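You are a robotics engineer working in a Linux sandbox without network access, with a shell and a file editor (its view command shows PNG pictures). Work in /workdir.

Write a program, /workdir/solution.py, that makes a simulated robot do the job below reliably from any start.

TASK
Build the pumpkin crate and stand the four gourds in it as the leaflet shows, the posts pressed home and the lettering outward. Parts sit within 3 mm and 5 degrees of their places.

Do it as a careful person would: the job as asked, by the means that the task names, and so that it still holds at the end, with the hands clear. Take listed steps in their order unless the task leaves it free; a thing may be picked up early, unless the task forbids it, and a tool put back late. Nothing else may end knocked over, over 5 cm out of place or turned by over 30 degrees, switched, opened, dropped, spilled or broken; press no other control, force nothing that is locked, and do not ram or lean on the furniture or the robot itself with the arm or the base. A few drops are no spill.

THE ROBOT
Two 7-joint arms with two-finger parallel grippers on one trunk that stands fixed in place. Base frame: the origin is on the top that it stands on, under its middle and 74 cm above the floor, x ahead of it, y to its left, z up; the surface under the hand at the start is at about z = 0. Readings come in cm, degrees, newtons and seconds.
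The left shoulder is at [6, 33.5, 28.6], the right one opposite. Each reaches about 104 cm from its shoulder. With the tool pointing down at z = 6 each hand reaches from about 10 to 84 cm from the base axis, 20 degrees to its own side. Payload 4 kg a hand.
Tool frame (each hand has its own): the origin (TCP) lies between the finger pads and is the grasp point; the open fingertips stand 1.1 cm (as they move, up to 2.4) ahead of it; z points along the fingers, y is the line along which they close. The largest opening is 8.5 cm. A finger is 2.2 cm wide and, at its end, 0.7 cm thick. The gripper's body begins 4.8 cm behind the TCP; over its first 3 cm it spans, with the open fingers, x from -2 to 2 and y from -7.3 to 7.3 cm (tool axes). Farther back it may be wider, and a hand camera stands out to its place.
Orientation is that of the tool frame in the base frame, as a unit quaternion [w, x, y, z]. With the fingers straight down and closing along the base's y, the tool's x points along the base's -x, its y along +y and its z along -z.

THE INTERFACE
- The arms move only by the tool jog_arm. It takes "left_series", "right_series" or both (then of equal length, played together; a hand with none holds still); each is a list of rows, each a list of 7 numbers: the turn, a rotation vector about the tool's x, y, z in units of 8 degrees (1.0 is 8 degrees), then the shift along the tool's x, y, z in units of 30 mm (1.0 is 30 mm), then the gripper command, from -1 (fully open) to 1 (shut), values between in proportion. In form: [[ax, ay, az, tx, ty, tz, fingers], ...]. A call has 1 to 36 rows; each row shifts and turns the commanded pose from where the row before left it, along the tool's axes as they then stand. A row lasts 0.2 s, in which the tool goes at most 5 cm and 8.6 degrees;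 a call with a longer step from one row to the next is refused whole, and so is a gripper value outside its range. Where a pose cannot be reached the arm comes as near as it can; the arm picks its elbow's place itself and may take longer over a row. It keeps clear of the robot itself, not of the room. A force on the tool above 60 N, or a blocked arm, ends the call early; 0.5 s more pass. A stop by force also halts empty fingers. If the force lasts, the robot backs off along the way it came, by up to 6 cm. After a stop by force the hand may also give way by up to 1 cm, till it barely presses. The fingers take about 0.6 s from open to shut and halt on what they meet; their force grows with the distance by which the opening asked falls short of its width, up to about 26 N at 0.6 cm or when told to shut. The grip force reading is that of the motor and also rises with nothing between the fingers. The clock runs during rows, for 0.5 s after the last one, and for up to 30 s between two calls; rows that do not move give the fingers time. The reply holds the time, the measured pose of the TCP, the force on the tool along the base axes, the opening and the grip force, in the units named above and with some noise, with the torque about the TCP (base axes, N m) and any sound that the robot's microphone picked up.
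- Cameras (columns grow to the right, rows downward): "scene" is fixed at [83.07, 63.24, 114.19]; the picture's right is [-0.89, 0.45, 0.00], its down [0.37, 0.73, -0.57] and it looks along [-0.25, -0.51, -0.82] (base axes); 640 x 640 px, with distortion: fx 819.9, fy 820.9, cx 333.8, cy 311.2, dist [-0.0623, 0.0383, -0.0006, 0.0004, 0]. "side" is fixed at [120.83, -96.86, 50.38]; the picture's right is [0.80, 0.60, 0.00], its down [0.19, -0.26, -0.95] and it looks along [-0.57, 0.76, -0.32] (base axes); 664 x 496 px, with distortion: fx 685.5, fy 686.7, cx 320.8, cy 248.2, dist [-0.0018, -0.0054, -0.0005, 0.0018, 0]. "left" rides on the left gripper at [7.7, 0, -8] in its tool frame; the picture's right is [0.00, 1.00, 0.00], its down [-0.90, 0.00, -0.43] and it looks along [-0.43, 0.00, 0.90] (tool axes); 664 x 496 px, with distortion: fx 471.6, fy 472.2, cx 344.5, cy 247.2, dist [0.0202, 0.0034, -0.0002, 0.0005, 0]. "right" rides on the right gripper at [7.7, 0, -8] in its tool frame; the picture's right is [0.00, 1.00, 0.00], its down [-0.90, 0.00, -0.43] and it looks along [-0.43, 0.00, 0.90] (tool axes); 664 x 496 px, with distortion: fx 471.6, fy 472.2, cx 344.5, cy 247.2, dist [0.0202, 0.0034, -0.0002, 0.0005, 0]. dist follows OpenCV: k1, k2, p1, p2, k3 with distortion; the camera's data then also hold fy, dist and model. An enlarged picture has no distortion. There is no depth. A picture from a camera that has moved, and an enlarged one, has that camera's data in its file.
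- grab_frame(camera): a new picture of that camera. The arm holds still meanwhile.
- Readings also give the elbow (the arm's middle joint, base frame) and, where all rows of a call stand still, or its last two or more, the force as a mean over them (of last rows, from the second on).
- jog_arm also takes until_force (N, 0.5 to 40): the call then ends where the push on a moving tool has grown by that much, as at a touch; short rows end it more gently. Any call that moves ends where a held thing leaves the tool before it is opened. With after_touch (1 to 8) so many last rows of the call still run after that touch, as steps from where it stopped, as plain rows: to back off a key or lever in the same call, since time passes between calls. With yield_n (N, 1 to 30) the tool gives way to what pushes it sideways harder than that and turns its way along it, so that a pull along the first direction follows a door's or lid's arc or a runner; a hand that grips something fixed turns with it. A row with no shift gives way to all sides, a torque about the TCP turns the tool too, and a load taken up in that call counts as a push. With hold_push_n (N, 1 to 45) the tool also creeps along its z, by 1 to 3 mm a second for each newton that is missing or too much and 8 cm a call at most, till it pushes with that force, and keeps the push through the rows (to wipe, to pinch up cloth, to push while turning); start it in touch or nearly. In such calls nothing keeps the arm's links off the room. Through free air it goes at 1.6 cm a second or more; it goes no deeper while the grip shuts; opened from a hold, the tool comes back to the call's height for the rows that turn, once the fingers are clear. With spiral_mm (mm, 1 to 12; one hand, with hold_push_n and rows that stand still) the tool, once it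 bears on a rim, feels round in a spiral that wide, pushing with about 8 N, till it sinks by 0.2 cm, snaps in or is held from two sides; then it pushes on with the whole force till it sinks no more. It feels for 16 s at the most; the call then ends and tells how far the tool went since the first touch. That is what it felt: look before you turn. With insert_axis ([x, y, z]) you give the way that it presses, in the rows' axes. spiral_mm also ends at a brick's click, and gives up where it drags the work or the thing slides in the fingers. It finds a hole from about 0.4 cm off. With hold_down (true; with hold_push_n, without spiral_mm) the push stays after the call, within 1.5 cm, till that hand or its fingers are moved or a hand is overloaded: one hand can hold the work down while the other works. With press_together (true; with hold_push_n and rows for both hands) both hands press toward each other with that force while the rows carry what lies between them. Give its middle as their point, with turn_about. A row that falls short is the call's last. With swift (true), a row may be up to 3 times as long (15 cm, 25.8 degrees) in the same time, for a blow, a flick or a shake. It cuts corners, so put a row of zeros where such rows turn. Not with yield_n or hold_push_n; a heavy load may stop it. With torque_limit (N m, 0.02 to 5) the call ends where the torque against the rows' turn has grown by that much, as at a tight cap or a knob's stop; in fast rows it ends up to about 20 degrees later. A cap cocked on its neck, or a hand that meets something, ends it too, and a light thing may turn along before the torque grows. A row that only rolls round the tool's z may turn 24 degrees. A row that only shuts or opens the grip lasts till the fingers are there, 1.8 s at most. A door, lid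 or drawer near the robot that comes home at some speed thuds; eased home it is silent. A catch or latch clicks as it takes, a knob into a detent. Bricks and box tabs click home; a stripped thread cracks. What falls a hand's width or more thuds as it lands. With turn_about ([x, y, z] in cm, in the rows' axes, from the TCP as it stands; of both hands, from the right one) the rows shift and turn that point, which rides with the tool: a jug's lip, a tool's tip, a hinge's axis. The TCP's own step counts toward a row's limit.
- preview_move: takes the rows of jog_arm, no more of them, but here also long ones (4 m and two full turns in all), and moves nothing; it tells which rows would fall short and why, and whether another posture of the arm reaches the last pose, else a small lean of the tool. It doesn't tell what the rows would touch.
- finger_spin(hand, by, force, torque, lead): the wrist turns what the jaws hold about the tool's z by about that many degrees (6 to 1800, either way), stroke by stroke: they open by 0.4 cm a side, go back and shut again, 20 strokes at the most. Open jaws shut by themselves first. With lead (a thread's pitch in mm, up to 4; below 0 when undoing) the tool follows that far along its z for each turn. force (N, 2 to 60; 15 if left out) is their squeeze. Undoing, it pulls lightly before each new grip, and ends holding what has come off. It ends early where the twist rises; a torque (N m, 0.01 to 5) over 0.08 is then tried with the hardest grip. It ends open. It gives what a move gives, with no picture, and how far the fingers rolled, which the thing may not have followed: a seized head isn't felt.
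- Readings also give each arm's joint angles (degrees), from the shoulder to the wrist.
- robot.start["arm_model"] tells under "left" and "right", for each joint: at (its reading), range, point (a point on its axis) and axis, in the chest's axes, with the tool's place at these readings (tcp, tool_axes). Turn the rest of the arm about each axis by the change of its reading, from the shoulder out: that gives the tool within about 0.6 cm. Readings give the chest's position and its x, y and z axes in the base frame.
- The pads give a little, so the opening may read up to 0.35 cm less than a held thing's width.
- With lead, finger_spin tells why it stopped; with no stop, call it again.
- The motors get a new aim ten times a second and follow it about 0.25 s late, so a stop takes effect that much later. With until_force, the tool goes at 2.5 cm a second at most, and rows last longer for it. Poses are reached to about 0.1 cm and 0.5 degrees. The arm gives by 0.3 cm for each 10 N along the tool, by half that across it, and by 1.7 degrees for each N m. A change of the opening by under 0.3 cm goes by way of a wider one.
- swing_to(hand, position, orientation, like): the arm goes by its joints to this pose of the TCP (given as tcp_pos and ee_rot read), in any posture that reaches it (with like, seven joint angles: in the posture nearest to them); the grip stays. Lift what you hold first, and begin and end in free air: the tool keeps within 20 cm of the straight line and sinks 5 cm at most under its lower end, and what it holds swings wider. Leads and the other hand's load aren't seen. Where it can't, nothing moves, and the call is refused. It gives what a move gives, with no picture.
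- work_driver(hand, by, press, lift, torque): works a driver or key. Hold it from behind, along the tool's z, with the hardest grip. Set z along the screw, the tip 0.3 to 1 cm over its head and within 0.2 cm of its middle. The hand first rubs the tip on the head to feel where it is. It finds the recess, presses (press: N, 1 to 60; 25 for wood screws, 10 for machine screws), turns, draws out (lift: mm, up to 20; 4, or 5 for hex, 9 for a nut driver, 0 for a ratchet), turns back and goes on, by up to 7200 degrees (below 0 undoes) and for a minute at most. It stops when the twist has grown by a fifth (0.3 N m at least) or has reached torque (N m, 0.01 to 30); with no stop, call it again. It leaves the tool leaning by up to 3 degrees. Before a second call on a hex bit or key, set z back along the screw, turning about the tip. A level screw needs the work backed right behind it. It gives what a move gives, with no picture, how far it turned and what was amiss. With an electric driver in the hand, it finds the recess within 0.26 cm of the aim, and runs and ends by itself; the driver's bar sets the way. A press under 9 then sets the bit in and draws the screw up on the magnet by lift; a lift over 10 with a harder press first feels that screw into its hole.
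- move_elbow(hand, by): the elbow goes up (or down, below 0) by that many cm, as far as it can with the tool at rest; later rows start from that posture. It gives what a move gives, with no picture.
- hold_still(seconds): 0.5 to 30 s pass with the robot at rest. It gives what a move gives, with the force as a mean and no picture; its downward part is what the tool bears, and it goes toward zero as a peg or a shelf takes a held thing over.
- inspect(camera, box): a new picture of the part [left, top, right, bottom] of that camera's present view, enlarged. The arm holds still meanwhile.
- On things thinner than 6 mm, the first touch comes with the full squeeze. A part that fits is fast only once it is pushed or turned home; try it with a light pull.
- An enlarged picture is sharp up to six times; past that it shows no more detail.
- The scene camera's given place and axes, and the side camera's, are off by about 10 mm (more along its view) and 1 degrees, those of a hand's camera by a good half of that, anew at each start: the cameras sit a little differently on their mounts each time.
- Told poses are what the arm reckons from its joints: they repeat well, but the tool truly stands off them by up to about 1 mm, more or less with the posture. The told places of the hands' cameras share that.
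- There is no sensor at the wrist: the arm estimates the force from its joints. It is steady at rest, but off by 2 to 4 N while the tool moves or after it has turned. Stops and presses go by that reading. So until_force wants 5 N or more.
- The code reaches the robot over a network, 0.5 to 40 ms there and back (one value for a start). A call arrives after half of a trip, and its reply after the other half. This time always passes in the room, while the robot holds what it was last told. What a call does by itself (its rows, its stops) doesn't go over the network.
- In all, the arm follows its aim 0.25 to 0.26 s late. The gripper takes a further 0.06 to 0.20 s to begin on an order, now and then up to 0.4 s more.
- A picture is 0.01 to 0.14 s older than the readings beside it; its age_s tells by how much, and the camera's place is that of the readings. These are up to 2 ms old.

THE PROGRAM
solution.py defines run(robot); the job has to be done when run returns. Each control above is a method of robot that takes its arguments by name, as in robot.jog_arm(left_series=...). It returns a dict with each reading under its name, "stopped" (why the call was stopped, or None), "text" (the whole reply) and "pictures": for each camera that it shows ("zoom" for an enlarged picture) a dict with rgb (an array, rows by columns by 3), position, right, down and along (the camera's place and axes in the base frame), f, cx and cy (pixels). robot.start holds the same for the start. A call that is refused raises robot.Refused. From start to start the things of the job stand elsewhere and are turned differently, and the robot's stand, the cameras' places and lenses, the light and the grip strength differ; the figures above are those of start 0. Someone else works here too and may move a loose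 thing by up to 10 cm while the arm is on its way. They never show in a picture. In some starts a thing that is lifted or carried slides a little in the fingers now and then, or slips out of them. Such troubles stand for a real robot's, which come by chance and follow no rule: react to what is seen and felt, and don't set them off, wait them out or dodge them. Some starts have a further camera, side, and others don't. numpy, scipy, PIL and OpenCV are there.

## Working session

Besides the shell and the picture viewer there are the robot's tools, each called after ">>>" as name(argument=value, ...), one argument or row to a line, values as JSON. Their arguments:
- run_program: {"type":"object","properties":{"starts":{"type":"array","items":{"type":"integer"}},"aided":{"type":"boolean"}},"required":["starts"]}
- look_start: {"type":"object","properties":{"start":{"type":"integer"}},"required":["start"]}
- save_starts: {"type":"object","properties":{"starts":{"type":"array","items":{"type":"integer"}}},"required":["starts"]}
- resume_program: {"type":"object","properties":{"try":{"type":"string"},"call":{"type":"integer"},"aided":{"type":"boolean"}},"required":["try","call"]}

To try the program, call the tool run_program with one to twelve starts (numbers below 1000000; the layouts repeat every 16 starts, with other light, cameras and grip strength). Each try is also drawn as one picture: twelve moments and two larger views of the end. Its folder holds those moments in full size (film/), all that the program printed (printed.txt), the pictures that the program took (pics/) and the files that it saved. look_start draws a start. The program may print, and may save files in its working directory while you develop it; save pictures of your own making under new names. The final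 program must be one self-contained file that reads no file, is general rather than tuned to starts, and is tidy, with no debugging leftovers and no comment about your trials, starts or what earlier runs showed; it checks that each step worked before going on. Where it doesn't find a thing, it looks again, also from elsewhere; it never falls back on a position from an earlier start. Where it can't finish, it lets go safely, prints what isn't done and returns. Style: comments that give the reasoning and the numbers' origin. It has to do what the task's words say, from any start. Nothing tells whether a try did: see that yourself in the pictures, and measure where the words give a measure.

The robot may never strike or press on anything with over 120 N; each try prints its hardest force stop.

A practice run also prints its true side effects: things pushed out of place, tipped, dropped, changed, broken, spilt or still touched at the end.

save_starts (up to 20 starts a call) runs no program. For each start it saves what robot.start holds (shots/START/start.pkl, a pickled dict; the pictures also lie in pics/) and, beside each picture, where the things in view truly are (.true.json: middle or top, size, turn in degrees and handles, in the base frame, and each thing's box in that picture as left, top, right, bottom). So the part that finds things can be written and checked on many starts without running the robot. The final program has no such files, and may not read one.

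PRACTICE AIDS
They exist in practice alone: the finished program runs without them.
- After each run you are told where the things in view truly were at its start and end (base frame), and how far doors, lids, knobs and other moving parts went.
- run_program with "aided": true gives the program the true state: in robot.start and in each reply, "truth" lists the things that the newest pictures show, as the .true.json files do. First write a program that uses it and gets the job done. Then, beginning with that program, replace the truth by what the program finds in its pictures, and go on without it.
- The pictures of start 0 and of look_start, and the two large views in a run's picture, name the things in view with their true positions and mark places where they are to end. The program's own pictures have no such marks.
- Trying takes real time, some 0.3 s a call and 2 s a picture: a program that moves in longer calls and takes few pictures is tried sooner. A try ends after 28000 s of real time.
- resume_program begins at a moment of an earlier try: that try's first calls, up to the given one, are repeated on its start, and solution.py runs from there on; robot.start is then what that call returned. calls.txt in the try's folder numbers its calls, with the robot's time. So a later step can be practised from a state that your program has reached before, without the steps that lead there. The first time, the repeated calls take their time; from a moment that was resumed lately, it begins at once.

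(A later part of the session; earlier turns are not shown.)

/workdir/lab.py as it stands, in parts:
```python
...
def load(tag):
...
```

```bash
cd /workdir && sed -n 1380,1850p solution.py
```

```text
            raise Trouble(f"the board on the {board.arm.side} was not found")
        for part in on_it:
            if part.kind is not GOURD:
                part.T = found.T @ part.home
            elif part.T is not None:
                part.T = found.T @ inv(board.T) @ part.T
        board.T = found.T

    def painted(self, views, part, T, colour):
        """Whether a plate at T has this colour, all along its upper edge and both faces."""
        points = apply(T, [(x, 0, z) for x in np.linspace(-0.8, 0.8, 15) * part.kind.half
                           for z in part.kind.top * np.array([0.5, 0.9])])
        tints = [view.sample(view.project(points), view.tint(colour))[
            view.inside(view.project(points)) & ~view.hidden(points, self.others(part))] for view in views]
        return np.concatenate(tints + [[0]]).mean() > 0.4

    def gourds_in(self, view, colour):
        def outside_crate(points):
            return (np.abs(apply(inv(self.floor), points)[..., :2]) > (11.8, 7.8)).any(-1)

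        # They are looked for on their board; one on the table is farther along the same ray.
        waist = GourdShape.WAIST
        spots = gourd_spots(view, colour, self.boards[0].thickness + waist, outside_crate)
        return [view.on_plane(view.project(spot), self.ground(spot) + waist)[0] - waist * UP for spot in spots]

    def find_gourds(self, board):
        for view in self.board_views(board):
            spots = {colour: self.gourds_in(view, colour) for colour in ("orange", "green")}
            if all(len(found) == 2 for found in spots.values()):
                for colour, found in spots.items():
                    for gourd, spot in zip(self.waiting(GOURD, colour), sorted(found, key=lambda s: -s[0])):
                        gourd.T = pose(spot)
                return
        raise Trouble("two orange and two green gourds were not found")

    def find_teal_slats(self, board):
        slats = self.waiting(SLAT)
        for view in self.board_views(board):
            teal = [slat for slat in slats if self.painted([view], slat, slat.T, "teal")]
            if len(teal) == 2:
                for slat in teal:
                    slat.colour = "teal"
                return
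        raise Trouble("two plain and two lettered slats were not found")

    def survey(self):
        self.left.park()
        self.right.park()
        for board, find_colours in zip(self.boards, (self.find_gourds, self.find_teal_slats)):
            self.calibrate(board.arm)
            self.find_board(board)
            find_colours(board)
            board.arm.park()

    # ------------------------------------------------------------ single parts

    def fit_part(self, part, views, T, span, sigma, shrink=2):
        """A gourd is fitted by its colour's outline, as its ribs would mislead, and upright."""
        if part.kind is GOURD:
            views = [view.silhouette(part.colour, shrink) for view in views]
            span, sigma = [*span[:3], 0, 0, 0], [*sigma[:3], 0, 0, 0]
        found = fit(views, part.kind.shape, T, span, sigma, self.others(part))
        return found

    def follow_gourds(self, view, wanted):
        """Gourds stand loose, so each picture of them brings their places up to date."""
        for colour in ("orange", "green"):
            gourds, spots = self.waiting(GOURD, colour), dict(enumerate(self.gourds_in(view, colour)))
            while gourds and spots:
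                distance, gourd, k = min(((np.linalg.norm((g.T[:3, 3] - spot)[:2]), g, k)
                                          for g in gourds for k, spot in spots.items()), key=lambda pair: pair[0])
                gourds.remove(gourd)
                spot = spots.pop(k)
                # One that is partly hidden seems up to 2 cm off; none is moved by over 10.
                if (1.0 if gourd is wanted else 2.2) < distance < 13:
                    gourd.T = pose(spot, heading(gourd.T))

    def examine(self, arm, part):
        """Find a standing part exactly. A plate is seen from both sides, since from
        straight above its ends merge with those of its slot."""
        kind = part.kind
        if kind.plate:
            spots = [hand_pose(apply(part.T, (-3, y, kind.top + 16)), heading(part.T), 25) for y in (-8, 8)]
        else:
            spots = [hand_pose(apply(part.T, (0, 0, kind.top + 6)), heading(part.T))]
        views = []
        for spot in spots:
            arm.travel(arm.within_reach(spot), 15)
            views.append(self.look(arm))
        if not kind.plate:
            self.follow_gourds(views[0], part)
        # The wider search can take one of a plate's long edges for the other, 0.6 cm away.
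        found = best_of(self.fit_part(part, views, part.T, [span, span, 0, 0, 0, 5 * span], [1, 1, 0, 0, 0, 3])
                        for span in ((1.2,) if kind is GOURD else (0.25, 0.6)))
        if not found.good(0.45, 20):
            raise Trouble(f"the {part} is not where it was")
        part.T = found.T
        return views

    def lettering(self, part, T, views):
        """+1 if the pale letters are on the +y face of the slat at T, -1 if on the other, 0 if
        unclear. Along them the red light varies by a factor of 2.5, along bare paint by 1.2."""
        spread = {1: [], -1: []}
        for view in views:
            facing = unit(apply(inv(T), view.eye))[1]
            side = 1 if facing > 0 else -1
            y = side * THICKNESS / 2
            points = apply(T, [(x, y, z) for x in np.arange(-7, 7, 0.1) for z in (1.4, 1.7, 2.0)])
            at = view.project(points)
            seen = view.inside(at) & ~view.hidden(points, self.others(part))
            if abs(facing) > 0.15 and seen.sum() > 100:
                red = np.log(view.sample(at[seen])[:, 0] + 10)
                spread[side].append(np.percentile(red, 90) - np.percentile(red, 20))
        front, back = (np.median(spread[side] or [0.55]) for side in (1, -1))  # an unseen face: halfway
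        return np.sign(front - back) if abs(front - back) > 0.15 else 0

    def watch(self, place):
        """The left hand looks on from one side, where it sees how a plate hangs in the
        right one. It comes from near the crate's long axis: the leaflet (x under 36) and
        the arm's reach rule out the rest."""
        arm, axis = self.left, heading(turned(self.floor, 180, 90))
        target = apply(self.floor, (place[0, 3], 0.5 * place[1, 3], 5.5))
        for lean, aside in ((-30, -40), (-30, -33), (-30, 38), (-22, -35), (-22, 30), (-22, -25), (-15, -20)):
            T = aimed(hand_pose((0, 0, 0), axis + aside, lean), (0, 0, 37), target)
            if 30 < np.linalg.norm(arm.wrist(T)) < REACH - 1 and T[0, 3] > 36 and abs(heading(T)) < 125:
                break
        arm.travel(T, 17)

    def observe(self, part, T, drops, angles):
        """The plate's pose as the left hand sees it against the crate. It is thought to be
        at T, but may have slid along its own plane and pivoted by these amounts."""
        shape, others = part.kind.shape, self.others(part)
        view = self.left.look()
        view.in_front.append((finger_shape(self.right.opening), self.right.T))
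        crate = fit([view], self.crate_shape(), self.floor, [0.6, 0.6, 0, 0, 0, 2], [0.5, 0.5, 0.3, 0.5, 0.5, 2],
                    self.others(part, *self.placed(POST)) + [(shape, T)])
        if not crate.good(0.5, 60):
            raise Trouble("the crate is not where it was")
        view.camera = self.floor @ inv(crate.T) @ view.camera
        # Between the posts its ends are hidden, but there it has no play either.
        play = 1.0 if part.place is None else 0.0
        sigma = [play, 0.03, 1, 0, 8, 0.1]
        found = best_of([refine([view], shape, T, sigma, others),
                         fit([view], shape, T, [0.3 * play, 0, 0.3, 0, 2, 0], sigma, others)])
        if not found.good(0.8, 40):
            starts = [T @ pose((0, 0, -drop)) @ about((0, 0, part.kind.top - 0.5), pose(pitch=angle))
                      for drop in drops for angle in angles]
            found = best_of([found] + [fit([view], shape, start, [0.6 * play, 0, 0.8, 0, 3.5, 0], sigma, others)
                                       for start in starts])
        # Standing on the floor, it has no lower edge to show.
        if not (found.good(0.6, 35) if play else found.good(0.35, 20)):
            raise Trouble(f"the {part} was not seen at the crate")
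        return found.T

    # ------------------------------------------------------------ a lost part

    def views_around(self, arm, middle):
        """A view of one spot from above and four from around that. The spot shows 4 cm
        above their middles, clear of the fingers."""
        target = np.array([np.clip(middle[0], 42, 62), np.clip(middle[1], -42, 42), 2])
        axis = unit(np.cross(target - arm.shoulder, UP))

        def spread(left, away):
            turns = (twist(np.r_[0, 0, 0, away * axis]) @ pose(roll=roll - left) @ hand_pose((0, 0, 0), 0, lean)
                     for lean, roll in ((19, 0), (3, 19), (35, 19), (35, -19), (3, -19)))
            tools = (aimed(turn, (0, -4, 38), target) for turn in turns)
            return [T for T in tools if arm.in_range(T) and T[0, 3] > LEAFLET_FOOT - 2]

        # All of them lean as far as it takes to keep the wrist in reach and off the wall.
        leans = itertools.product((0, 5, 10, 15), (0, 5, -5, 10, -10, 15, -15))
        tools = max((spread(left, away) for left, away in leans), key=len)
        views = [self.look(arm) for T in tools if arm.get_to(T)]
        if len(views) < 3:
            raise Trouble(f"the {arm.side} hand can't get over the spot")
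        return views

    def find_gourd(self, part, views, middle, relief):
        """The best fit for a gourd near middle, by its colour."""
        others, sigma = self.others(part), [2, 2, 2, 25, 25, 0]
        starts = search_gourd(views, part.colour, middle, others, relief)
        views = [view.silhouette(part.colour, 1) for view in views]
        fits = [fit(views, GOURD.shape, T, [0.8, 0.8, 0.8, 0, 0, 0], sigma, others) for T in starts]
        return refine(views, GOURD.shape, best_of([Fit(part.T)] + fits).T, sigma, others)

    def find_wooden(self, part, views, likely, relief):
        """The best fit for a post or plate: at the likely poses, else by its long edges."""
        kind, others = part.kind, self.others(part) + [(floor_shape(()), self.floor)]

        def tried(T, nudges=()):
            found = fit_fallen(views, kind.shape, T, others, nudges)
            clear = [relief.over(apply(found.T, outline.points)) > 0.2 for outline in found.outlines]
            on_leaflet = apply(found.T, kind.middle)[0] < LEAFLET_FOOT - 3
            if on_leaflet or not clear or np.concatenate(clear).mean() < 0.6:
                return Fit(T)  # these are the edges of some other thing
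            teal = kind is SLAT and self.painted(views, part, found.T, "teal")
            return found if teal == (part.colour == "teal") else Fit(T)

        if kind.plate:
            corner = (kind.half, THICKNESS / 2, 0)
            long_edges = [[corner, (x, THICKNESS / 2, z)] for x, z in ((-kind.half, 0), (kind.half, kind.top))]
            nudges = [about((0, 0, z), pose(roll=way * 36 / kind.top)) for z in (0, kind.top) for way in (1, -1)]
            nudges += [pose(by) for by in ((0.4, 0, 0), (-0.4, 0, 0), (0, 0, 1), (0, 0, -1))]
        else:
            long_edges = [[(kind.half, y, z) for z in (0, kind.top)] for y in (kind.half, GROOVE_WIDTH / 2)]
            nudges = [pose((0, 0, z)) for z in (0.5, -0.5, 1.1, -1.1)]
        found = best_of(tried(T) for T in likely)
        if not found.good(0.8, 200):
            starts = search_edges(views, kind.shape, long_edges, self.surroundings(part))
            found = best_of([found] + [tried(T) for T in starts])
        return tried(found.T, nudges) if found.count else found

    def right_way_up(self, part, T, views):
        """Of the two poses that the outline allows, the true one. A tenon, stem or hand hole
        tells. A fallen slat still reads about the way it did when it was carried."""
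        kind = part.kind

        def evidence(T):
            if kind.mark is not None:
                sigma = [0.2, 0.2, 0.1, 1, 1, 1] if kind is GOURD else [0.02] * 3 + [0.1] * 3
                body = [] if kind.plate else [(kind.shape, T)]
                return refine(views, kind.mark, T, sigma, self.others(part) + body).share
            if part.letters:
                return 0.2 * self.lettering(part, T, views) * part.letters * (T[:3, 0] @ part.T[:3, 0])
            return 0

        # What stands has hardly turned head over heels, and it may stand on its mark and hide it.
        T = max((T, T @ kind.flip), key=lambda T: evidence(T) + 0.4 * T[2, 2] ** 3)
        if part.letters:
            part.letters = self.lettering(part, T, views)
        return T

    def locate(self, part, place, picked_at):
        """Find the part, however it lies. The search begins where it was last, and goes on
        over where it came from and all of the table that its hand can get at."""
        arm, kind = part.board.arm, part.kind
        last = apply(part.T, kind.middle)
        spots = [last, picked_at] + [np.array([x, y * arm.sign, 0]) for x in (42, 58) for y in (-12, 10, 32)]
        spots.sort(key=lambda spot: np.linalg.norm((spot - last)[:2]))
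        likely = [] if kind is GOURD else [part.T, part.board.T @ part.home, self.floor @ place]
        second_looks = 2
        arm.grip(8.5)
        while spots:
            middle = spots.pop(0)
            spots = [spot for spot in spots if np.linalg.norm((spot - middle)[:2]) > 6]
            views = self.views_around(arm, middle)
            # The fall or the fingers may have shoved the crate.
            if not self.fit_crate(views, 1.5, part) and np.linalg.norm((middle - self.floor[:3, 3])[:2]) < 18:
                self.find_crate(arm)
            relief = Relief(self.surroundings(part), 0.3)
            if kind is GOURD:
                found, share, count = self.find_gourd(part, views, middle, relief), 0.4, 60
            else:
                found, share, count = self.find_wooden(part, views, likely, relief), 0.7, 150
            centre = apply(found.T, kind.middle)
            # Off to one side, some of the views miss it.
            aside = np.linalg.norm((centre - middle)[:2]) > 8
            if aside and second_looks and found.good(0.85 * share, count / 2):
                spots.insert(0, centre)
                likely.append(found.T)
                second_looks -= 1
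            elif found.good(share, count):
                part.T = self.right_way_up(part, found.T, views)
                return arm.park()
        raise Trouble(f"the {part} was not found")


# ---------------------------------------------------------------- putting parts in


def fits_in(relief, points, tool):
    """Whether a hand, given by its points, can come to this pose along its fingers."""
    return all(relief.over(apply(backed(tool, back), points)).min() > 0 for back in (0, 2.5, 5, 7.5))


class Assembly(Bench):
    """The leaflet's steps, for parts that stand upright where they are expected."""

    def room(self, part):
        """A function that tells how wide a berth, up to 0.6 cm, the hand gives the things
        around the part, at a pose and with an opening; 0 if it would touch them."""
        reliefs = {margin: Relief(self.surroundings(part), margin) for margin in (0.6, 0.3, 0.1)}
        points = functools.cache(hand_points)

        def berth(tool, opening):
            return next((margin for margin in reliefs if fits_in(reliefs[margin], points(opening), tool)), 0)

        return berth

    def roomiest(self, part, lean=0.0):
        """The part's pose, turned as far as its symmetry allows to where the fingers have
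        most room for the usual grasp, and that room."""
        kind, berth = part.kind, self.room(part)
        turns = {POST: (0, -90, 90), GOURD: (0, -30, 30, -60, 60, -90, 90)}.get(kind, (0,))
        poses = [turned(part.T, kind.period, 0) @ pose(yaw=turn) for turn in turns]
        rooms = [berth(T @ hand_pose((0, 0, kind.grasp), 0, lean), kind.opening) for T in poses]
        return poses[np.argmax(rooms)], max(rooms)

    def close_on(self, arm, part, grasp, span):
        arm.grip(0)
        # The pads give by up to 0.35 cm, and a gourd that is gripped askew may turn square.
        if not (GOURD.width if part.kind is GOURD else span) - 0.45 < arm.opening < span + 0.45:
            raise Trouble(f"the fingers closed to {arm.opening} cm on the {part}")
        # The pads centre the part between them and square it to themselves.
        d = untwist(inv(arm.T) @ part.T @ grasp)
        part.held = part.gripped = twist([d[0], 0, d[2], 0, d[4], 0]) @ inv(grasp)
        part.hand, part.span = arm, arm.opening

    def pick(self, arm, part, lean=0.0):
        """The usual grasp, from above."""
        kind = part.kind
        grasp = hand_pose((0, 0, kind.grasp), 0, lean)
        tool = part.T @ grasp
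        arm.travel(at_height(tool, max(14.5, tool[2, 3] + 7)), 15)
        arm.go(tool, step=0.5, until_force=12)
        sigma = [0 if kind.plate else 1, 1, 0, 0, 0, 1]
        found = self.fit_part(part, [self.look(arm)], part.T, [0, 0.2, 0, 0, 0, 0], sigma, 5)
        if not found.good(0.3, 10):
            raise Trouble(f"the {part} is not between the fingers")
        if kind is not GOURD:
            part.T = found.T
        self.close_on(arm, part, grasp, kind.width)
        if kind is POST:
            part.first_seen = self.in_hand(part, self.look(arm), part.held, 0.3).T

    def lift(self, arm, height):
        """Gently out of the hole or slot, then on."""
        arm.go(shifted(arm.aim, (0, 0, 2)), step=0.5)
        arm.go(arm.above(arm.aim, height), step=2)

    def in_hand(self, part, view, held, span):
        view = copy.copy(view)
        view.in_front = view.in_front[:1]
        span = [0.4 * span, 0, span, 0, 3 * span, 0]
        found = self.fit_part(part, [view], view.tool @ held, span, [1, 0.1, 1, 0, 5, 1], 5)
        found.T = inv(view.tool) @ found.T
        return found

    def holds(self, part):
        """Empty fingers close on; a gourd that slides narrows or widens a little."""
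        return part.hand is not None and part.hand.opening > 0.6 * part.span

    def check_grip(self, part):
        if not self.holds(part):
            raise Trouble(f"the {part} slipped out of the fingers")

    def check_held(self, part, view):
        """Is the part still in the fingers, and has a post slid in them? It is compared
        with the picture taken on gripping, so that errors of the model cancel."""
        self.check_grip(part)
        if part.kind is not POST:
            return
        expected = part.held @ inv(part.gripped) @ part.first_seen
        found = self.in_hand(part, view, expected, 0.3)
        if not found.good(0.7, 15):
            found = best_of([found] + [self.in_hand(part, view, expected @ pose((0, 0, z)), 0.8)
                                       for z in (0.6, -0.6, -1.6)])
        if found.good(0.5, 15):
            d = untwist(inv(part.first_seen) @ found.T)
            slid = abs(d[0]) > 0.12 or abs(d[2]) > 0.2 or abs(d[4]) > 1.2  # else it's the camera's scatter
            part.held = part.gripped @ twist([d[0], 0, d[2], 0, d[4], 0]) if slid else part.gripped

    def tool_over(self, part, place, height):
        return self.floor @ pose((0, 0, height)) @ place @ inv(part.held)

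    def bring(self, part, place, hover):
        """Carry the part to `hover` cm over its place, at 10 cm a second. It leaves its
        board by the side, so as to pass over few other parts."""
        arm, kind, board = part.hand, part.kind, part.board
        # 2 cm over the posts (8.6 cm) or the gourds' stems (10.1 cm), in case it slides.
        height = (10.7 if kind.plate else 12.3) + kind.below + kind.grasp
        self.lift(arm, height)
        now, then = (apply(inv(board.T), T[:3, 3])[1] for T in (arm.aim, self.floor @ place))
        edge = board.width / 2 + 3
        arm.go(shifted(arm.aim, (np.clip(then, min(now, -edge), max(now, edge)) - now) * board.T[:3, 1]), step=2)
        arm.travel(at_height(self.tool_over(part, place, 0), height), height, step=2)
        high = self.look(arm)
        self.check_held(part, high)
        if not self.fit_crate([high]):
            self.find_crate(arm)
            high = self.look(arm)
        arm.travel(self.tool_over(part, place, hover), height, step=2)
        low = self.look(arm)
        self.check_held(part, low)
        if not self.fit_crate([high, low], 0.2):
            raise Trouble("the crate is not where it was")

    def lower(self, part, place, to, force, step=0.2):
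        """Straight down till the part is `to` cm over its place or bears on something;
        returns the height that it has got to."""
        arm = part.hand
        arm.move(shifted(arm.aim, (0, 0, to - self.height(part, place))), step=step, settle=0, until_force=force)
        return self.height(part, place)

    def height(self, part, place):
        return (inv(self.floor @ place) @ part.hand.T @ part.held)[2, 3]

    def let_go(self, part, place, opening):
        arm = part.hand
        arm.grip(opening)
        part.hand, part.place, part.T = None, place, self.floor @ place
        arm.go(at_height(arm.aim, 17.5), step=2)

    def press(self, arm, T, depth, force, lean=0.0):
        """Press down at T with the shut fingertips, by that depth at most."""
        tips = backed(T @ hand_pose((0, 0, 0), 0, lean), finger_reach(0))
        arm.grip(0)
        arm.travel(shifted(tips, (0, 0, 1)), 17.5)
        arm.move(shifted(tips, (0, 0, -depth)), step=0.2, settle=0, until_force=force)
        arm.go(at_height(arm.aim, 17.5), step=2)

    # ------------------------------------------------------------ posts

    def lean_at(self, place):
        """At a far socket the hand leans, which brings the wrist nearer."""
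        leans = (0, 10, 20, 30)
        tools = (self.floor @ place @ hand_pose((0, 0, POST.grasp), 0, lean) for lean in leans)
        return next((lean for lean, T in zip(leans, tools) if self.left.ceiling(T) > 20.5), leans[-1])

    def set_post(self, part, place):
        """Fetch a post and push its tenon into the socket; if it meets the rim, look and aim again."""
        arm, lean = self.left, self.lean_at(place)
        part.T = turned(part.T, 90, 0)
        arm.grip(POST.opening)
        self.examine(arm, part)
        part.T, _ = self.roomiest(part, lean)
        self.pick(arm, part, lean)
        self.bring(part, place, TENON_LENGTH + 1.8)
        for _ in range(4):
            # The tenon's chamfer makes up for about 0.1 cm.
            tip = apply(part.held, (0, 0, -TENON_LENGTH))
            arm.align(self.tool_over(part, place, TENON_LENGTH + 1.0), [tip], 0.06)
            # It snaps home at 3 to 6 N; over 12 N the post would slide in the fingers.
            self.lower(part, place, -0.8, 12)
            snapped = "snap" in arm.heard
            if not snapped:
                self.check_held(part, self.look(arm))
            if snapped or self.height(part, place) < 0.7:
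                self.let_go(part, place, POST.opening)
                return self.seat_post(part, snapped)
            arm.go(shifted(arm.aim, (0, 0, 2)), step=1)
            view = self.look(arm)
            self.check_held(part, view)
            self.fit_crate([view])
        raise Trouble("the post would not go into its socket")

    def seat_post(self, part, snapped=False):
        """Press the post home unless it was heard to snap in, and see that it stands there."""
        arm = self.left
        if not snapped:
            top = part.T @ pose((0, 0, POST_HEIGHT + TENON_LENGTH))
            self.press(arm, top, TENON_LENGTH + 1.2, 25, self.lean_at(part.place))
            arm.grip(POST.opening)
        view = self.look(arm)
        self.fit_crate([view], 0.3, part)  # the tenon's chamfer may have drawn the crate along
        if self.rise(part, [view]) > 0.25:
            raise Trouble("the post is not home")

    # ------------------------------------------------------------ walls

    def fetch_wall(self, part, place):
        """Grasp a plate; a lettered one the way round that will turn its letters outward."""
        arm = self.right
        arm.grip(part.kind.opening)
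        part.T, part.letters = turned(part.T, 180, -90), 0
        views = self.examine(arm, part)
        if part.colour:
            outward, side = -np.sign(inv(place)[1, 3]), self.lettering(part, part.T, views)
            if not side:
                raise Trouble("the slat's lettering was not made out")
            part.T, part.letters = part.T @ pose(yaw=0 if side == outward else 180), outward
        self.watch(place)
```

```bash
cd /workdir && sed -n 1850,2320p solution.py
```

```text
        self.watch(place)
        self.pick(arm, part)

    def see_held(self, part, angles):
        """Where the plate in the right hand is. Edges behind it can put the picture off by
        0.2 cm or 1.5 degrees, so a change that small is believed only in part."""
        self.check_grip(part)
        T = self.observe(part, self.right.T @ part.held, (-0.3, 1.2), angles)
        d = untwist(inv(self.right.T @ part.held) @ T)
        slid = max(abs(d[0]), abs(d[2])) > 0.25 or abs(d[4]) > 2
        part.held = part.held @ twist(d * [1, 0, 1, 0, 1, 0] * (1.0 if slid else 0.4))
        # To make up for more, the hand would have to lean till the elbow nears the wall.
        if gap(part.gripped, part.held)[1] > 40:
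            raise Trouble(f"the {part} hangs askew in the fingers")
        return T

    def thread(self, part, place):
        """Lengthwise a plate has only 0.05 cm of play in the grooves. So one end goes in
        first, 0.22 cm short of its groove's back and 0.9 cm lower than the other; it is
        pushed against that back, and then the other end follows. Returns whether both are in."""
        arm, half, top = self.right, part.kind.half, POST_HEIGHT - place[2, 3]

        def at(x, z, rise=0.0):
            plate = pose((x, 0, top + z)) @ about((-half, 0, 0), pose(pitch=-np.degrees(rise / half / 2)))
            return self.floor @ place @ plate @ inv(part.held)

        arm.go(at(0.22, 0.5, 0.9))
        self.fit_crate([self.look(arm)], 0.2)
        self.see_held(part, range(-12, 13, 6))
        arm.align(at(0.22, 0.5, 0.9), apply(part.held, [(half, 0, 0), (-half, 0, 0)]), 0.04)
        arm.move(at(0.22, -0.5, 0.9), at(-0.08, -0.5, 0.9), step=0.15, settle=2)
        arm.move(at(-0.1, -0.5, 0.6), at(-0.1, -0.5, 0.3), at(-0.1, -0.5), step=0.2, settle=2)
        self.fit_crate([self.look(arm)], 0.3)
        T = self.see_held(part, (-6, 0, 6))
        ends = apply(inv(self.floor @ place) @ T, [(-half, 0, 0), (half, 0, 0)])[:, 2] - top
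        if ends.max() < -0.2:
            arm.move(at(0, ends.mean() - 0.4), step=0.2, settle=0, until_force=12)
            return True
        # A plate that hangs askew wedges between the posts: level it, then draw it out.
        arm.move(at(0, ends.max()), at(0, 1.5), step=0.3)
        return False

    def set_wall(self, part, place):
        """Fetch a panel or slat and slide it down its grooves till it bears on what is under it."""
        self.fetch_wall(part, place)
        self.bring(part, place, POST_HEIGHT - place[2, 3] + 3)
        for _ in range(4):
            self.see_held(part, range(-36, 37, 6))
            if self.thread(part, place):
                break
        else:
            raise Trouble(f"the {part} would not go into its grooves")
        height = self.lower(part, place, 0.8, 8, 0.5)
        if not self.right.stopped:
            height = self.lower(part, place, -1.0, 8)
        self.let_go(part, place, part.kind.opening)
        self.seat_wall(part, height)

    def seat_wall(self, part, height=POST_HEIGHT):
        """See that a plate, let go at that height, is all the way down; else press its higher end."""
        kind = part.kind
        for _ in range(3):
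            T = self.observe(part, part.T, -np.arange(0, max(height, 0) + 1, 1.2), (0,))
            ends = apply(inv(part.T) @ T, [(-kind.half, 0, 0), (kind.half, 0, 0)])[:, 2]
            if ends.max() < 0.22:
                return
            spot = pose((0.4 * kind.half * np.sign(ends[1] - ends[0]), 0, kind.top + ends.max()))
            self.press(self.right, part.T @ spot, ends.max() + 0.8, 14)
        raise Trouble(f"the {part} is stuck {ends.max():.1f} cm over its place")

    # ------------------------------------------------------------ gourds

    def set_gourd(self, part, place):
        """Fetch a gourd and stand it in its seat. That is 0.7 cm wider than its foot needs,
        so it doesn't centre the gourd: the aim has to be exact."""
        arm = self.left
        part.T = turned(part.T, 0, 0)
        arm.grip(GOURD.opening)
        self.examine(arm, part)
        part.T, _ = self.roomiest(part)
        self.pick(arm, part)
        self.bring(part, place, 9.5)
        arm.align(self.tool_over(part, place, 8.5), [part.held[:3, 3]], 0.06)
        height = self.lower(part, place, 2.0, 8, 0.5)
        if not arm.stopped:
            height = self.lower(part, place, -1.5, 6, 0.15)
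        # The arm gives by 0.1 cm at the touch. A gourd that touches down sooner has slid or
        # pivoted in the fingers, and would be left leaning on the seat's rim.
        if height > 0.12:
            raise Trouble(f"the {part} touched down {height:.1f} cm too soon")
        # The crate's wall is 2.8 cm from the seat, so the fingers open only a little.
        self.let_go(part, place, part.span + 0.9)
        if not self.in_place(part, [self.look(arm)]):
            raise Trouble(f"the {part} does not stand in its seat")

    # ------------------------------------------------------------ the result

    def rise(self, part, views):
        """How far over its place a post or wall is seen, or infinity if it isn't there. Socket
        and grooves allow no other way of being off. From above, this is good to about 0.3 cm."""
        shape, sigma = part.kind.shape.upper(part.T), [0.1, 0.1, 1, 0.3, 1, 0.3]
        found = fit(views, shape, part.T, [0, 0, 1, 0, 0, 0], sigma, self.others(part))
        x, y, z = (inv(part.T) @ found.T)[:3, 3]
        return z if found.good(0.45, 30) and np.hypot(x, y) < 0.35 and z > -0.6 else np.inf

    def in_place(self, part, views):
        """Whether views from close above show the part in its place."""
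        if part.kind is GOURD:
            # Shade hides part of its outline, and a green one's merges with the teal slat.
            found = self.fit_part(part, views, part.T, [0.4, 0.4, 0, 0, 0, 0], [1, 1, 0, 0, 0, 0])
            return found.good(0.3, 15) and gap(found.T, part.T)[0] < 0.3
        painted = part.colour is None or self.painted(views, part, part.T, part.colour)
        return painted and self.rise(part, views) < 0.5

    def first_amiss(self):
        """Look at the finished crate from above each gourd, since a later step may have undone
        an earlier one. The plain slats are hidden, but they carry the lettered ones."""
        views = {}
        for gourd in self.placed(GOURD):
            self.left.travel(gourd.T @ hand_pose((0, 0, 16)), 18)
            views[gourd] = self.look(self.left)
        for part in self.parts:
            hidden = part.kind is SLAT and not part.colour
            if not (hidden or self.in_place(part, [views[part]] if part in views else [*views.values()])):
                return part
        return None


# ---------------------------------------------------------------- when a step fails


EDGE_DEPTH = 0.9  # enough for the flat of the pads, behind their rounded tips


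def levelled(tool):
    """The fit of a lying part is good to about 3 degrees, so a smaller slope from one
    finger to the other is taken for none: both tips then reach what it lies on."""
    slope = 90 - slant(tool[:3, 1])
    return tool @ pose(roll=slope) if abs(slope) < 5 else tool


def grasps(kind, T):
    """Ways to hold a part that lies anyhow, at T: the tool's pose in the part's frame, the
    width between the pads, and a cost for how far the way is from the usual, firm one."""
    if kind is GOURD:
        # In the crate the walls may leave room only for a grip askew to its axis, above
        # its waist. The width then grows to the body's length of 7 cm.
        for yaw, high in itertools.product(range(0, 360, 10), (0.7, 1.4, 2.1)):
            grasp = inv(T) @ hand_pose(apply(T, GourdShape.WAIST * UP) + high * UP, yaw)
            askew = abs(grasp[2, 1])
            yield grasp, min(kind.width + 2.7 * askew ** 1.3, 7.0), 3 + 3 * askew + high
    if not kind.plate:
        leans = [lean * way for lean in (0, 20, 40, 55, 70, 85, 100) for way in (1, -1)][1:]
        lows = (0, -1.2, 1.6, 3.2) if kind is POST else (0, -1)
        yaws = range(0, 360, kind.period or 20)
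        for yaw, lean, low, back in itertools.product(yaws, leans, lows, (0, 0.7, 1.4)):
            # From the side it is held nearer its middle, where its weight doesn't twist it.
            z = kind.grasp * (1 - 0.25 * abs(np.sin(np.radians(lean)))) - low
            cost = (lean / 60) ** 2 + (abs(low) + back) / 3
            yield backed(hand_pose((0, 0, z), yaw, lean), back), kind.width, cost
        return
    for x, yaw in itertools.product((0, 2, -2, 3.8, -3.8, 6, -6, 7.8, -7.8), (0, 180)):
        if abs(x) > kind.half - 1.2:
            continue
        for lean in (0, 15, -15, 30, -30):
            grasp, cost = hand_pose((x, 0, kind.grasp), yaw, lean), abs(x) / 4 + (lean / 45) ** 2
            yield grasp, THICKNESS, cost
            yield kind.flip @ grasp, THICKNESS, cost + 2
        # One that lies flat offers only its long edges; the tips go this far past its middle.
        for face, depth in itertools.product((90, -90), (EDGE_DEPTH, 0.05)):
            tips = hand_pose((0, 0, finger_reach(kind.top) - depth), yaw)
            yield pose((x, 0, kind.top / 2), roll=face) @ tips, kind.top, abs(x) / 4 + 2 - depth


class Job(Assembly):
    """Does the steps in order. After a failed one it finds the part again, stands it up
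    if need be, and repeats the step."""

    def __init__(self, robot):
        super().__init__(robot)
        self.setbacks = Trouble, robot.Refused
        self.current = self.parts[0]

    def stands(self, arm, part, held, berth):
        """Poses of the tool, best first, that stand the part on a free spot: a plate beside a
        slot, anything else on the table 5 cm left of its board, where a level hand has room."""
        kind, board = part.kind, part.board
        if abs(held[1, 2]) > 0.2 and not kind.plate:
            return iter(())  # gripped askew, it may have turned in the fingers
        if kind.plate:
            xs = [slot + way for slot in np.arange(-12.5, 13, 5) for way in (1.4, -1.4)]
            spots = [pose((x, 0, 0), 90) for x in sorted(xs, key=lambda x: abs(x - part.home[0, 3]))[:4]]
        else:
            side = np.sign(board.T[1, 1]) * (board.width / 2 + 5)
            spots = [pose((x, side, kind.below - board.thickness)) for x in (0, 7, -7)]
        found = []
        for (rank, spot), yaw in itertools.product(enumerate(spots), range(0, 360, 180 if kind.plate else 15)):
            tool = board.T @ spot @ pose(yaw=yaw) @ inv(held)
            # A tilted left hand does best pointing to the right, as its elbow bends that way.
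            cost = rank / 4 + abs(arm.angles(tool)[0]) / 360 - 4 * (tool[:2, 2] @ (0.25, -1)) * (not kind.plate)
            if slant(-tool[:3, 2]) < 90 and arm.in_range(tool) and arm.in_range(at_height(tool, SWING_HEIGHT)):
                found.append((cost, tool))
        return (tool for _, tool in sorted(found, key=lambda pair: pair[0]) if berth(tool, kind.opening) >= 0.3)

    def set_aside(self, part):
        """Stand the held part on a free spot. If the grasp doesn't allow that, lay it down
        beside the board, from where it can be grasped better."""
        arm = part.hand
        arm.move(shifted(arm.aim, (0, 0, 2)), step=0.5)
        self.check_grip(part)  # not a wall that was pinched along with it
        arm.move(arm.above(arm.aim, SWING_HEIGHT), step=2)
        self.check_grip(part)
        arm.aim = arm.T
        board = self.boards[arm is self.right]
        open_table = hand_pose(board.T[:3, 3] + (0, arm.sign * (board.width / 2 + 7), 1.8))
        stands = self.stands(arm, part, part.held, self.room(part)) if board is part.board else ()
        for tool in [*itertools.islice(stands, 3), open_table]:
            if arm.get_to(arm.above(tool, SWING_HEIGHT)) and arm.reaches(tool):
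                break
        else:
            raise Trouble(f"there is no place to put the {part} down")
        if arm.move(shifted(tool, (0, 0, 2)), step=0.5, settle=0, until_force=8):
            arm.move(shifted(tool, (0, 0, -0.7)), step=0.15, settle=0, until_force=6)
        self.release(arm, part)

    def release(self, arm, part):
        """Open the fingers and draw them back."""
        if part.hand is arm:
            part.hand, part.T = None, arm.T @ part.held
        arm.grip(min(max(arm.opening + 1.4, part.kind.opening), 8.5))
        if arm.aim[2, 3] < SWING_HEIGHT + 2:
            arm.move(backed(arm.aim, 7), step=1)
            arm.aim = arm.T

    def ways_to_take(self, part, spare):
        """The grasps that have room with the fingers so much wider than the part, best first."""
        arm, kind, berth = part.board.arm, part.kind, self.room(part)
        ways = []
        for grasp, span, cost in grasps(kind, part.T):
            tool = levelled(part.T @ grasp)
            tilt = slant(-tool[:3, 2])
            if tilt < 50 and arm.in_range(tool) and arm.in_range(at_height(backed(tool, 7), 20)):
                room = berth(tool, min(span + spare, 8.5))
                if room:
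                    laid_down = not kind.plate and next(self.stands(arm, part, inv(grasp), berth), None) is None
                    awkward = (abs(arm.angles(tool)[0] + 35 * arm.sign) / 180) ** 2
                    cost += (tilt / 30) ** 2 + awkward - 3 * room + 4 * laid_down + 2 * part.tries(tool)
                    ways.append((cost, tool, grasp, span, min(span + spare, 8.5)))
        return [way[1:] for way in sorted(ways, key=lambda way: way[0])]

    def take(self, part):
        """Grasp a part that lies anyhow, by the best way that has room; returns whether there is one."""
        arm, kind = part.board.arm, part.kind
        for tool, grasp, span, opening in (self.ways_to_take(part, 1.6) or self.ways_to_take(part, 0.8))[:6]:
            if arm.get_to(arm.above(backed(tool, 7), SWING_HEIGHT)) and arm.reaches(backed(tool, 7), tool):
                break
        else:
            return False
        part.tried.append(tool)
        arm.grip(opening)
        arm.go(backed(tool, 7), step=0.5, until_force=10)
        arm.align(backed(tool, 2.5), [(0, 0, 0), (0, 0, 5)], 0.1)
        # By its edges, a plate is gripped as deep as what it lies on lets the tips go.
        further = EDGE_DEPTH - finger_reach(span) + abs(grasp[1, 3]) if span == kind.top else 0
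        if not arm.move(backed(tool, -further), step=0.15, until_force=6):
            arm.move(backed(arm.aim, 0.1))  # they come forward as they close
        if apply(inv(tool), arm.T[:3, 3])[2] < -0.5:
            raise Trouble(f"the fingers met something on the way to the {part}")
        self.close_on(arm, part, grasp, span)
        return True

    def drag(self, part):
        """Press on a part that the fingers can't get round, and slide it to where there is more room."""
        arm, kind, berth = part.board.arm, part.kind, self.room(part)
        solid, near = (Relief(self.surroundings(part), margin) for margin in (0, 3))
        middle = apply(part.T, kind.middle)
        body = apply(part.T, kind.shape.edges_from(apply(inv(part.T), middle + 50 * UP))[:, :3])
        limit = min(solid.over(body).min(), 0) - 0.2  # its pose is a little off
        ways = []
        for angle, length, yaw in itertools.product(range(0, 360, 15), (2, 4, 6), (0, 45, -45, 90, -90)):
            way = apply(pose(yaw=angle), (length, 0, 0))
            tips = backed(hand_pose(middle + kind.width / 2 * UP, yaw), finger_reach(0))
            if LEAFLET_FOOT + 5 < (middle + way)[0] < 63 and arm.in_range(at_height(tips, 20)):
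                if solid.over(body + np.linspace(0, 1, 8)[:, None, None] * way).min() > limit:
                    crowding = (near.over(body + way) < -0.4).mean()
                    tries = part.tries(shifted(tips, way))
                    ways.append((crowding + length / 100 + abs(yaw) / 900 + tries, tips, way))
        for _, tips, way in sorted(ways, key=lambda way: way[0]):
            if all(berth(shifted(tips, t * way), 0) for t in (0, 0.5, 1)):
                break
        else:
            raise Trouble(f"the {part} lies where the fingers can't get at it")
        if not arm.get_to(arm.above(tips, SWING_HEIGHT)):
            raise Trouble(f"the {arm.side} hand can't get over the {part}")
        part.tried.append(shifted(tips, way))
        arm.grip(0)
        arm.go(shifted(tips, (0, 0, 5)), step=1)
        if not arm.move(shifted(tips, (0, 0, -0.5)), step=0.2, settle=0, until_force=6):
            arm.move(shifted(arm.aim, way), step=0.3, hold_push_n=8)
            arm.aim = arm.T
            part.T = shifted(part.T, way)
        arm.go(arm.above(arm.aim, 20), step=1)

    def turn_up(self, part):
        """A plate held by its edges, or upside down, can't be stood up by that hand. The left
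        one takes it by an end, rolls it upright, and gives it back."""
        kind, left, right = part.kind, self.left, self.right
        grasp = inv(part.held)
        # The free end is the farther one, or else the one away from the right hand's camera.
        end = -np.sign(grasp[0, 3] + grasp[0, 0])
        by_end = pose((end * (kind.half - 0.3), 0, kind.top / 2), 90 + 90 * end) @ pose(pitch=90)
        # Over the crate, pointing right and a little ahead; with its camera down the
        # wrist is in the middle of its range, and can roll 160 degrees either way.
        rolled = hand_pose((52, -2, 24), 110, -90)
        approach = inv(by_end)[:3, :3] @ grasp[:3, 2]
        roll = np.clip(-np.degrees(np.arctan2(approach[1], approach[0])), -160, 160)
        first = rolled @ pose(yaw=roll)
        self.lift(right, SWING_HEIGHT)
        left.grip(3.0)
        offer = first @ inv(by_end) @ grasp
        # The right hand waits to one side, as a swing strays by up to 20 cm.
        if not (right.get_to(hand_pose((52, -27, 30), right.angles(offer)[0])) and left.get_to(backed(first, 9))):
            raise Trouble(f"the hands can't meet to turn the {part} over")
        right.go(backed(offer, 6), offer, step=2)
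        self.check_grip(part)
        part.T = right.T @ part.held
        left.go(backed(part.T @ by_end, 4), step=2)
        left.align(backed(part.T @ by_end, 4), [(0, 0, 0)], 0.1)
        left.go(part.T @ by_end, step=0.5, until_force=8)
        self.close_on(left, part, by_end, THICKNESS)
        self.release(right, part)
        left.go(*(rolled @ pose(yaw=angle) for angle in np.linspace(roll, 0, 21)[1:]))
        part.T = left.T @ part.held
        # With its camera away from the left hand.
        if part.T[1, 0] > 0:
            part.T, part.held, part.letters = part.T @ pose(yaw=180), part.held @ pose(yaw=180), -part.letters
        right.grip(kind.opening)
        self.pick(right, part)
        self.release(left, part)

    def empty_hands(self, part):
        """Both hands let go safely and get out of the way; the one with the part goes last."""
        for arm in sorted((self.left, self.right), key=lambda arm: arm is part.hand):
            arm.aim = arm.T
            arm.play(arm.still(4), arm.aim)
            if arm is part.hand and self.holds(part):
                self.set_aside(part)
            else:
                self.release(arm, part)
            arm.park()

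    def has_entered(self, part, place):
        """Whether a plate or post is in its grooves or socket, if not yet all the way down."""
        kind, T = part.kind, inv(self.floor @ place) @ part.T
        if kind.plate:
            # Its lean is seen badly there, but nowhere else can both ends be inside the posts.
            ends = apply(T, [[(x, 0, z) for z in np.linspace(0, kind.top, 7)] for x in (-kind.half, kind.half)])
            inside = np.hypot(np.abs(ends[..., 0]) - kind.half, ends[..., 1]) < 0.8
            return (inside & (ends[..., 2] < POST_HEIGHT - place[2, 3] - 0.5)).any(1).all()
        off = apply(T, kind.middle) - kind.middle
        in_line = slant(T[:3, 2]) < 4 and np.linalg.norm(off[:2]) < 0.4
        return kind is POST and in_line and off[2] < TENON_LENGTH - 0.15

    def ready(self, part):
        """Whether the part stands so that its step can begin as usual."""
        kind, arm, lying = part.kind, part.board.arm, part.T
        T = upright(lying @ pose(kind.middle)) @ pose(-kind.middle)
        if kind is GOURD:
            # Its tilt is seen only roughly; it is sure to be upright only on a board or the table.
            ground = self.ground(T[:3, 3])
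            standing = slant(lying[:3, 2]) < 12 and abs(T[2, 3] - ground) < 0.7
            T = at_height(T, ground)
        else:
            # For a plate, the left hand needs the room left of the crate.
            standing = slant(lying[:3, 2]) < 3 and (kind is POST or T[1, 3] < self.floor[1, 3] - 8)
        if standing:
            part.T = T
            T, room = self.roomiest(part)
            if room >= 0.3 and arm.ceiling(T @ hand_pose((0, 0, 0))) > 20:
                return True
        part.T = lying
        return False

    def recover(self, part, place):
        """Returns True if the part turns out to be in its place, and False once it is ready
        to be fetched again."""
        kind, picked_at, part.place = part.kind, part.T[:3, 3], None
        self.empty_hands(part)
        self.find_board(part.board, part)
        for _ in range(4):
            self.locate(part, place, picked_at)
            if self.has_entered(part, place):
                part.place, part.T = place, self.floor @ place
                return True
            if self.ready(part):
                return False
            if self.take(part):
                if kind.plate and slant(-inv(part.held)[:3, 2]) > 45:
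                    self.turn_up(part)
                self.set_aside(part)
            else:
                self.drag(part)
            self.empty_hands(part)
        raise Trouble(f"the {part} could not be stood up")

    def seat(self, part):
        """Finish a post or plate that has fallen into its place."""
        if part.kind is POST:
            return self.seat_post(part)
        self.right.park()
        self.watch(part.place)
        self.seat_wall(part)

    def install(self, part, place, disturbed=False):
        """One step of the leaflet, begun again after each setback, up to six times."""
        put_in = {POST: self.set_post, GOURD: self.set_gourd}.get(part.kind, self.set_wall)
        self.current = part
        for attempt in range(disturbed, 7):
            try:
                if attempt and self.recover(part, place):
                    return self.seat(part)
                return put_in(part, place)
            except self.setbacks as trouble:
                print(f"Setback: {trouble}")
        part.place = None
        raise Trouble(f"the {part} could not be put in")

    def place_at(self, at, yaw):
        """A place on the floor, turned so that a hand's camera looks from the far right: there
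        it is clear of the leaflet and out of the watching hand's view."""
        return inv(self.floor) @ turned(self.floor @ pose(at, yaw), 180, -35)

    def build(self):
        """The leaflet's steps, in its order."""
        self.survey()
        for socket in sorted(SOCKETS):
            self.install(self.waiting(POST)[0], self.place_at((*socket, 0), 90))
        u, v = SOCKETS[0]
        self.watch(pose((u, 0, 0)))
        for way in (1, -1):
            self.install(self.waiting(PANEL)[0], self.place_at((way * u, 0, 0), 90))
        for (colour, z), way in itertools.product(((None, 0), ("teal", SLAT.top)), (1, -1)):
            self.install(self.waiting(SLAT, colour)[0], self.place_at((0, way * v, z), 0))
        self.right.park()
        # The leaflet's view from above: green at top right and bottom left, orange between.
        for u, v in sorted(SEATS):
            gourd = self.waiting(GOURD, "green" if u * v > 0 else "orange")[0]
            self.install(gourd, self.place_at((u, v, -SEAT_DEPTH), 90))
        for _ in range(4):
            part = self.first_amiss()
            if part is None:
                return self.left.park()
            print(f"Setback: the {part} is no longer in its place")
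            self.install(part, part.place, disturbed=True)
            self.right.park()
        raise Trouble("the crate does not stay as it should")


def run(robot):
    """Do the job; if it can't be finished, let go safely and say what is missing."""
    job = Job(robot)
    try:
        job.build()
        print("Done: the crate is built and the gourds stand in it.")
    except job.setbacks as trouble:
        missing = [str(part) for part in job.parts if part.place is None]
        print(f"Not done: {trouble}. Not in place: {', '.join(missing)}.")
        try:
            job.empty_hands(job.current)
        except job.setbacks as trouble:
            print(f"The hands could not be cleared: {trouble}")
```

```bash
cd /workdir && python3 - <<'EOF'
from PIL import Image, ImageDraw
import glob, json, numpy as np, os
W=270
sheet=Image.new("RGB",(6*W,4*W))
for row,(s,at) in enumerate(((409,(47,25,5)),(411,(46,35,5)))):
    c=json.load(open(f"runs/030_start{s}/pics/000_scene.json"))
    p=np.array(at,float)-c["position"]; z=p@c["along"]
    cx=c["cx"]+c["f"]*(p@c["right"])/z; cy=c["cy"]+c["f"]*(p@c["down"])/z
    k=400/640; cx=(cx-320)*k+320; cy*=k; r=22*c["f"]/z*k
    for i,f in enumerate(sorted(glob.glob(f"runs/030_start{s}/film/*.png"))):
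        im=Image.open(f).convert("RGB").crop((int(cx-r),int(cy-r),int(cx+r),int(cy+r))).resize((W,W),Image.LANCZOS)
        ImageDraw.Draw(im).text((4,4),f"{s} {os.path.basename(f)}",fill=(255,255,0))
        sheet.paste(im,((i%6)*W,(2*row+i//6)*W))
sheet.save("moved030.png")
EOF
grep -c "left the tool" runs/030_start4*/printed.txt
```

```text
runs/030_start400/printed.txt:0
runs/030_start401/printed.txt:2
runs/030_start402/printed.txt:0
runs/030_start403/printed.txt:1
runs/030_start404/printed.txt:0
runs/030_start405/printed.txt:0
runs/030_start406/printed.txt:3
runs/030_start407/printed.txt:1
runs/030_start408/printed.txt:0
runs/030_start409/printed.txt:0
runs/030_start410/printed.txt:0
runs/030_start411/printed.txt:1
```

View /workdir/moved030.png

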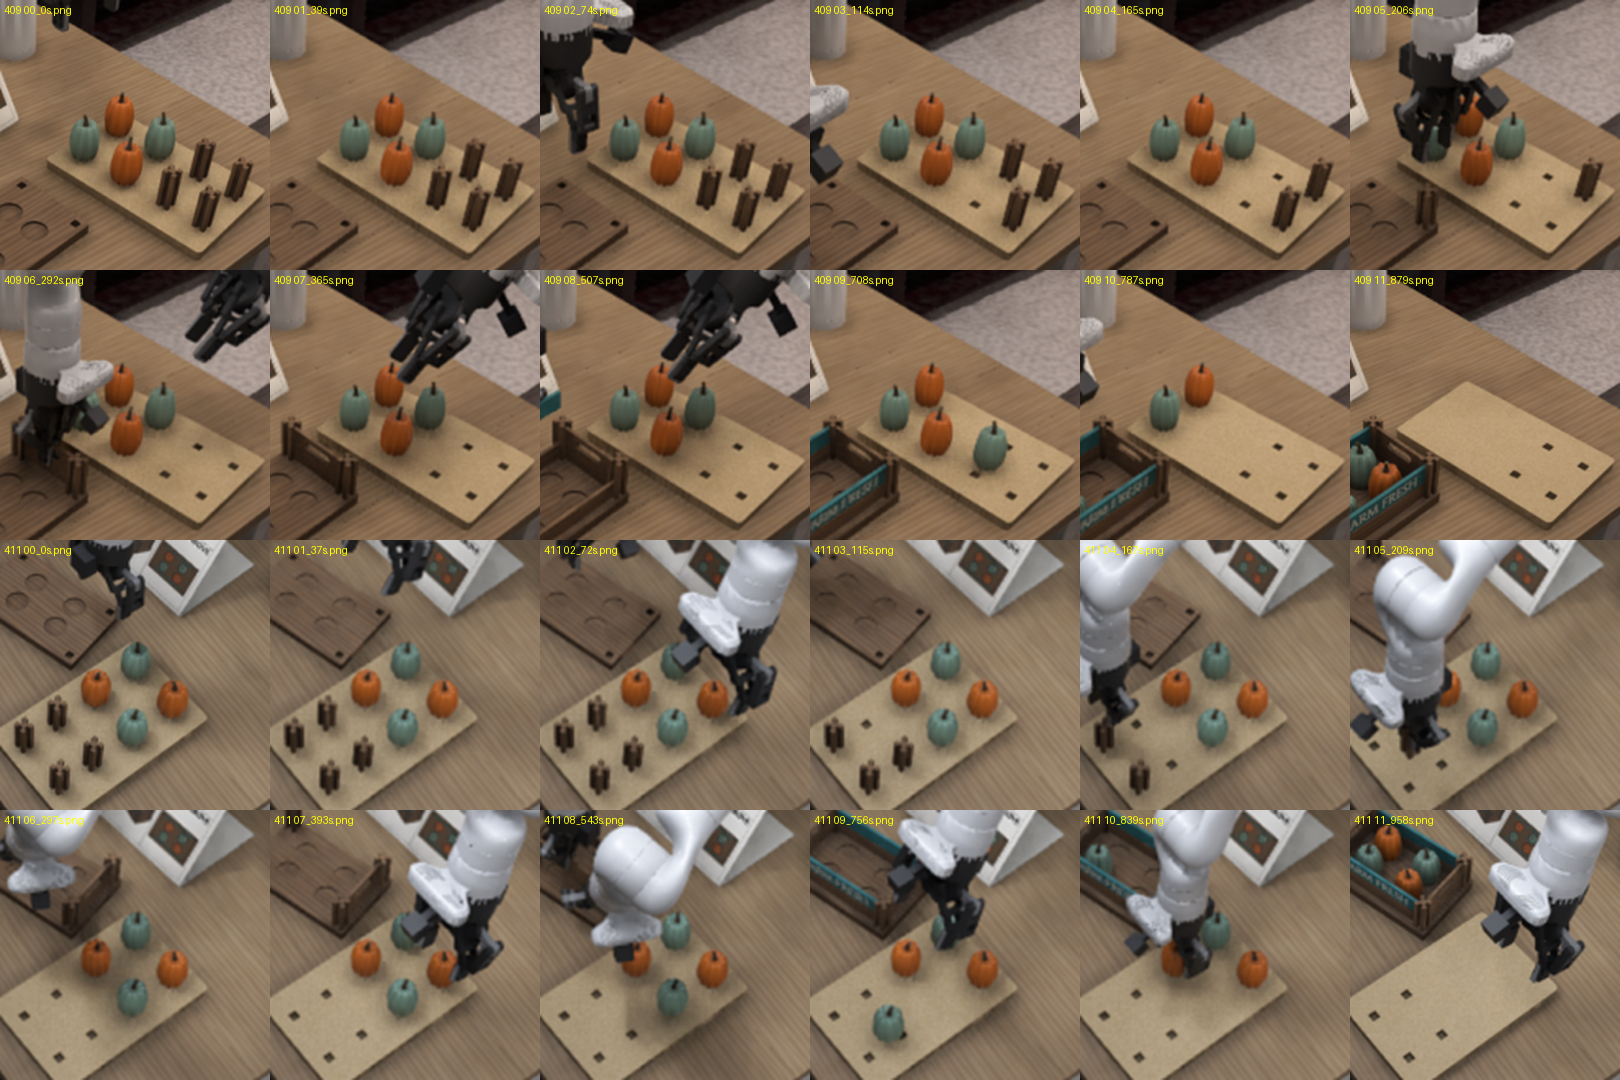

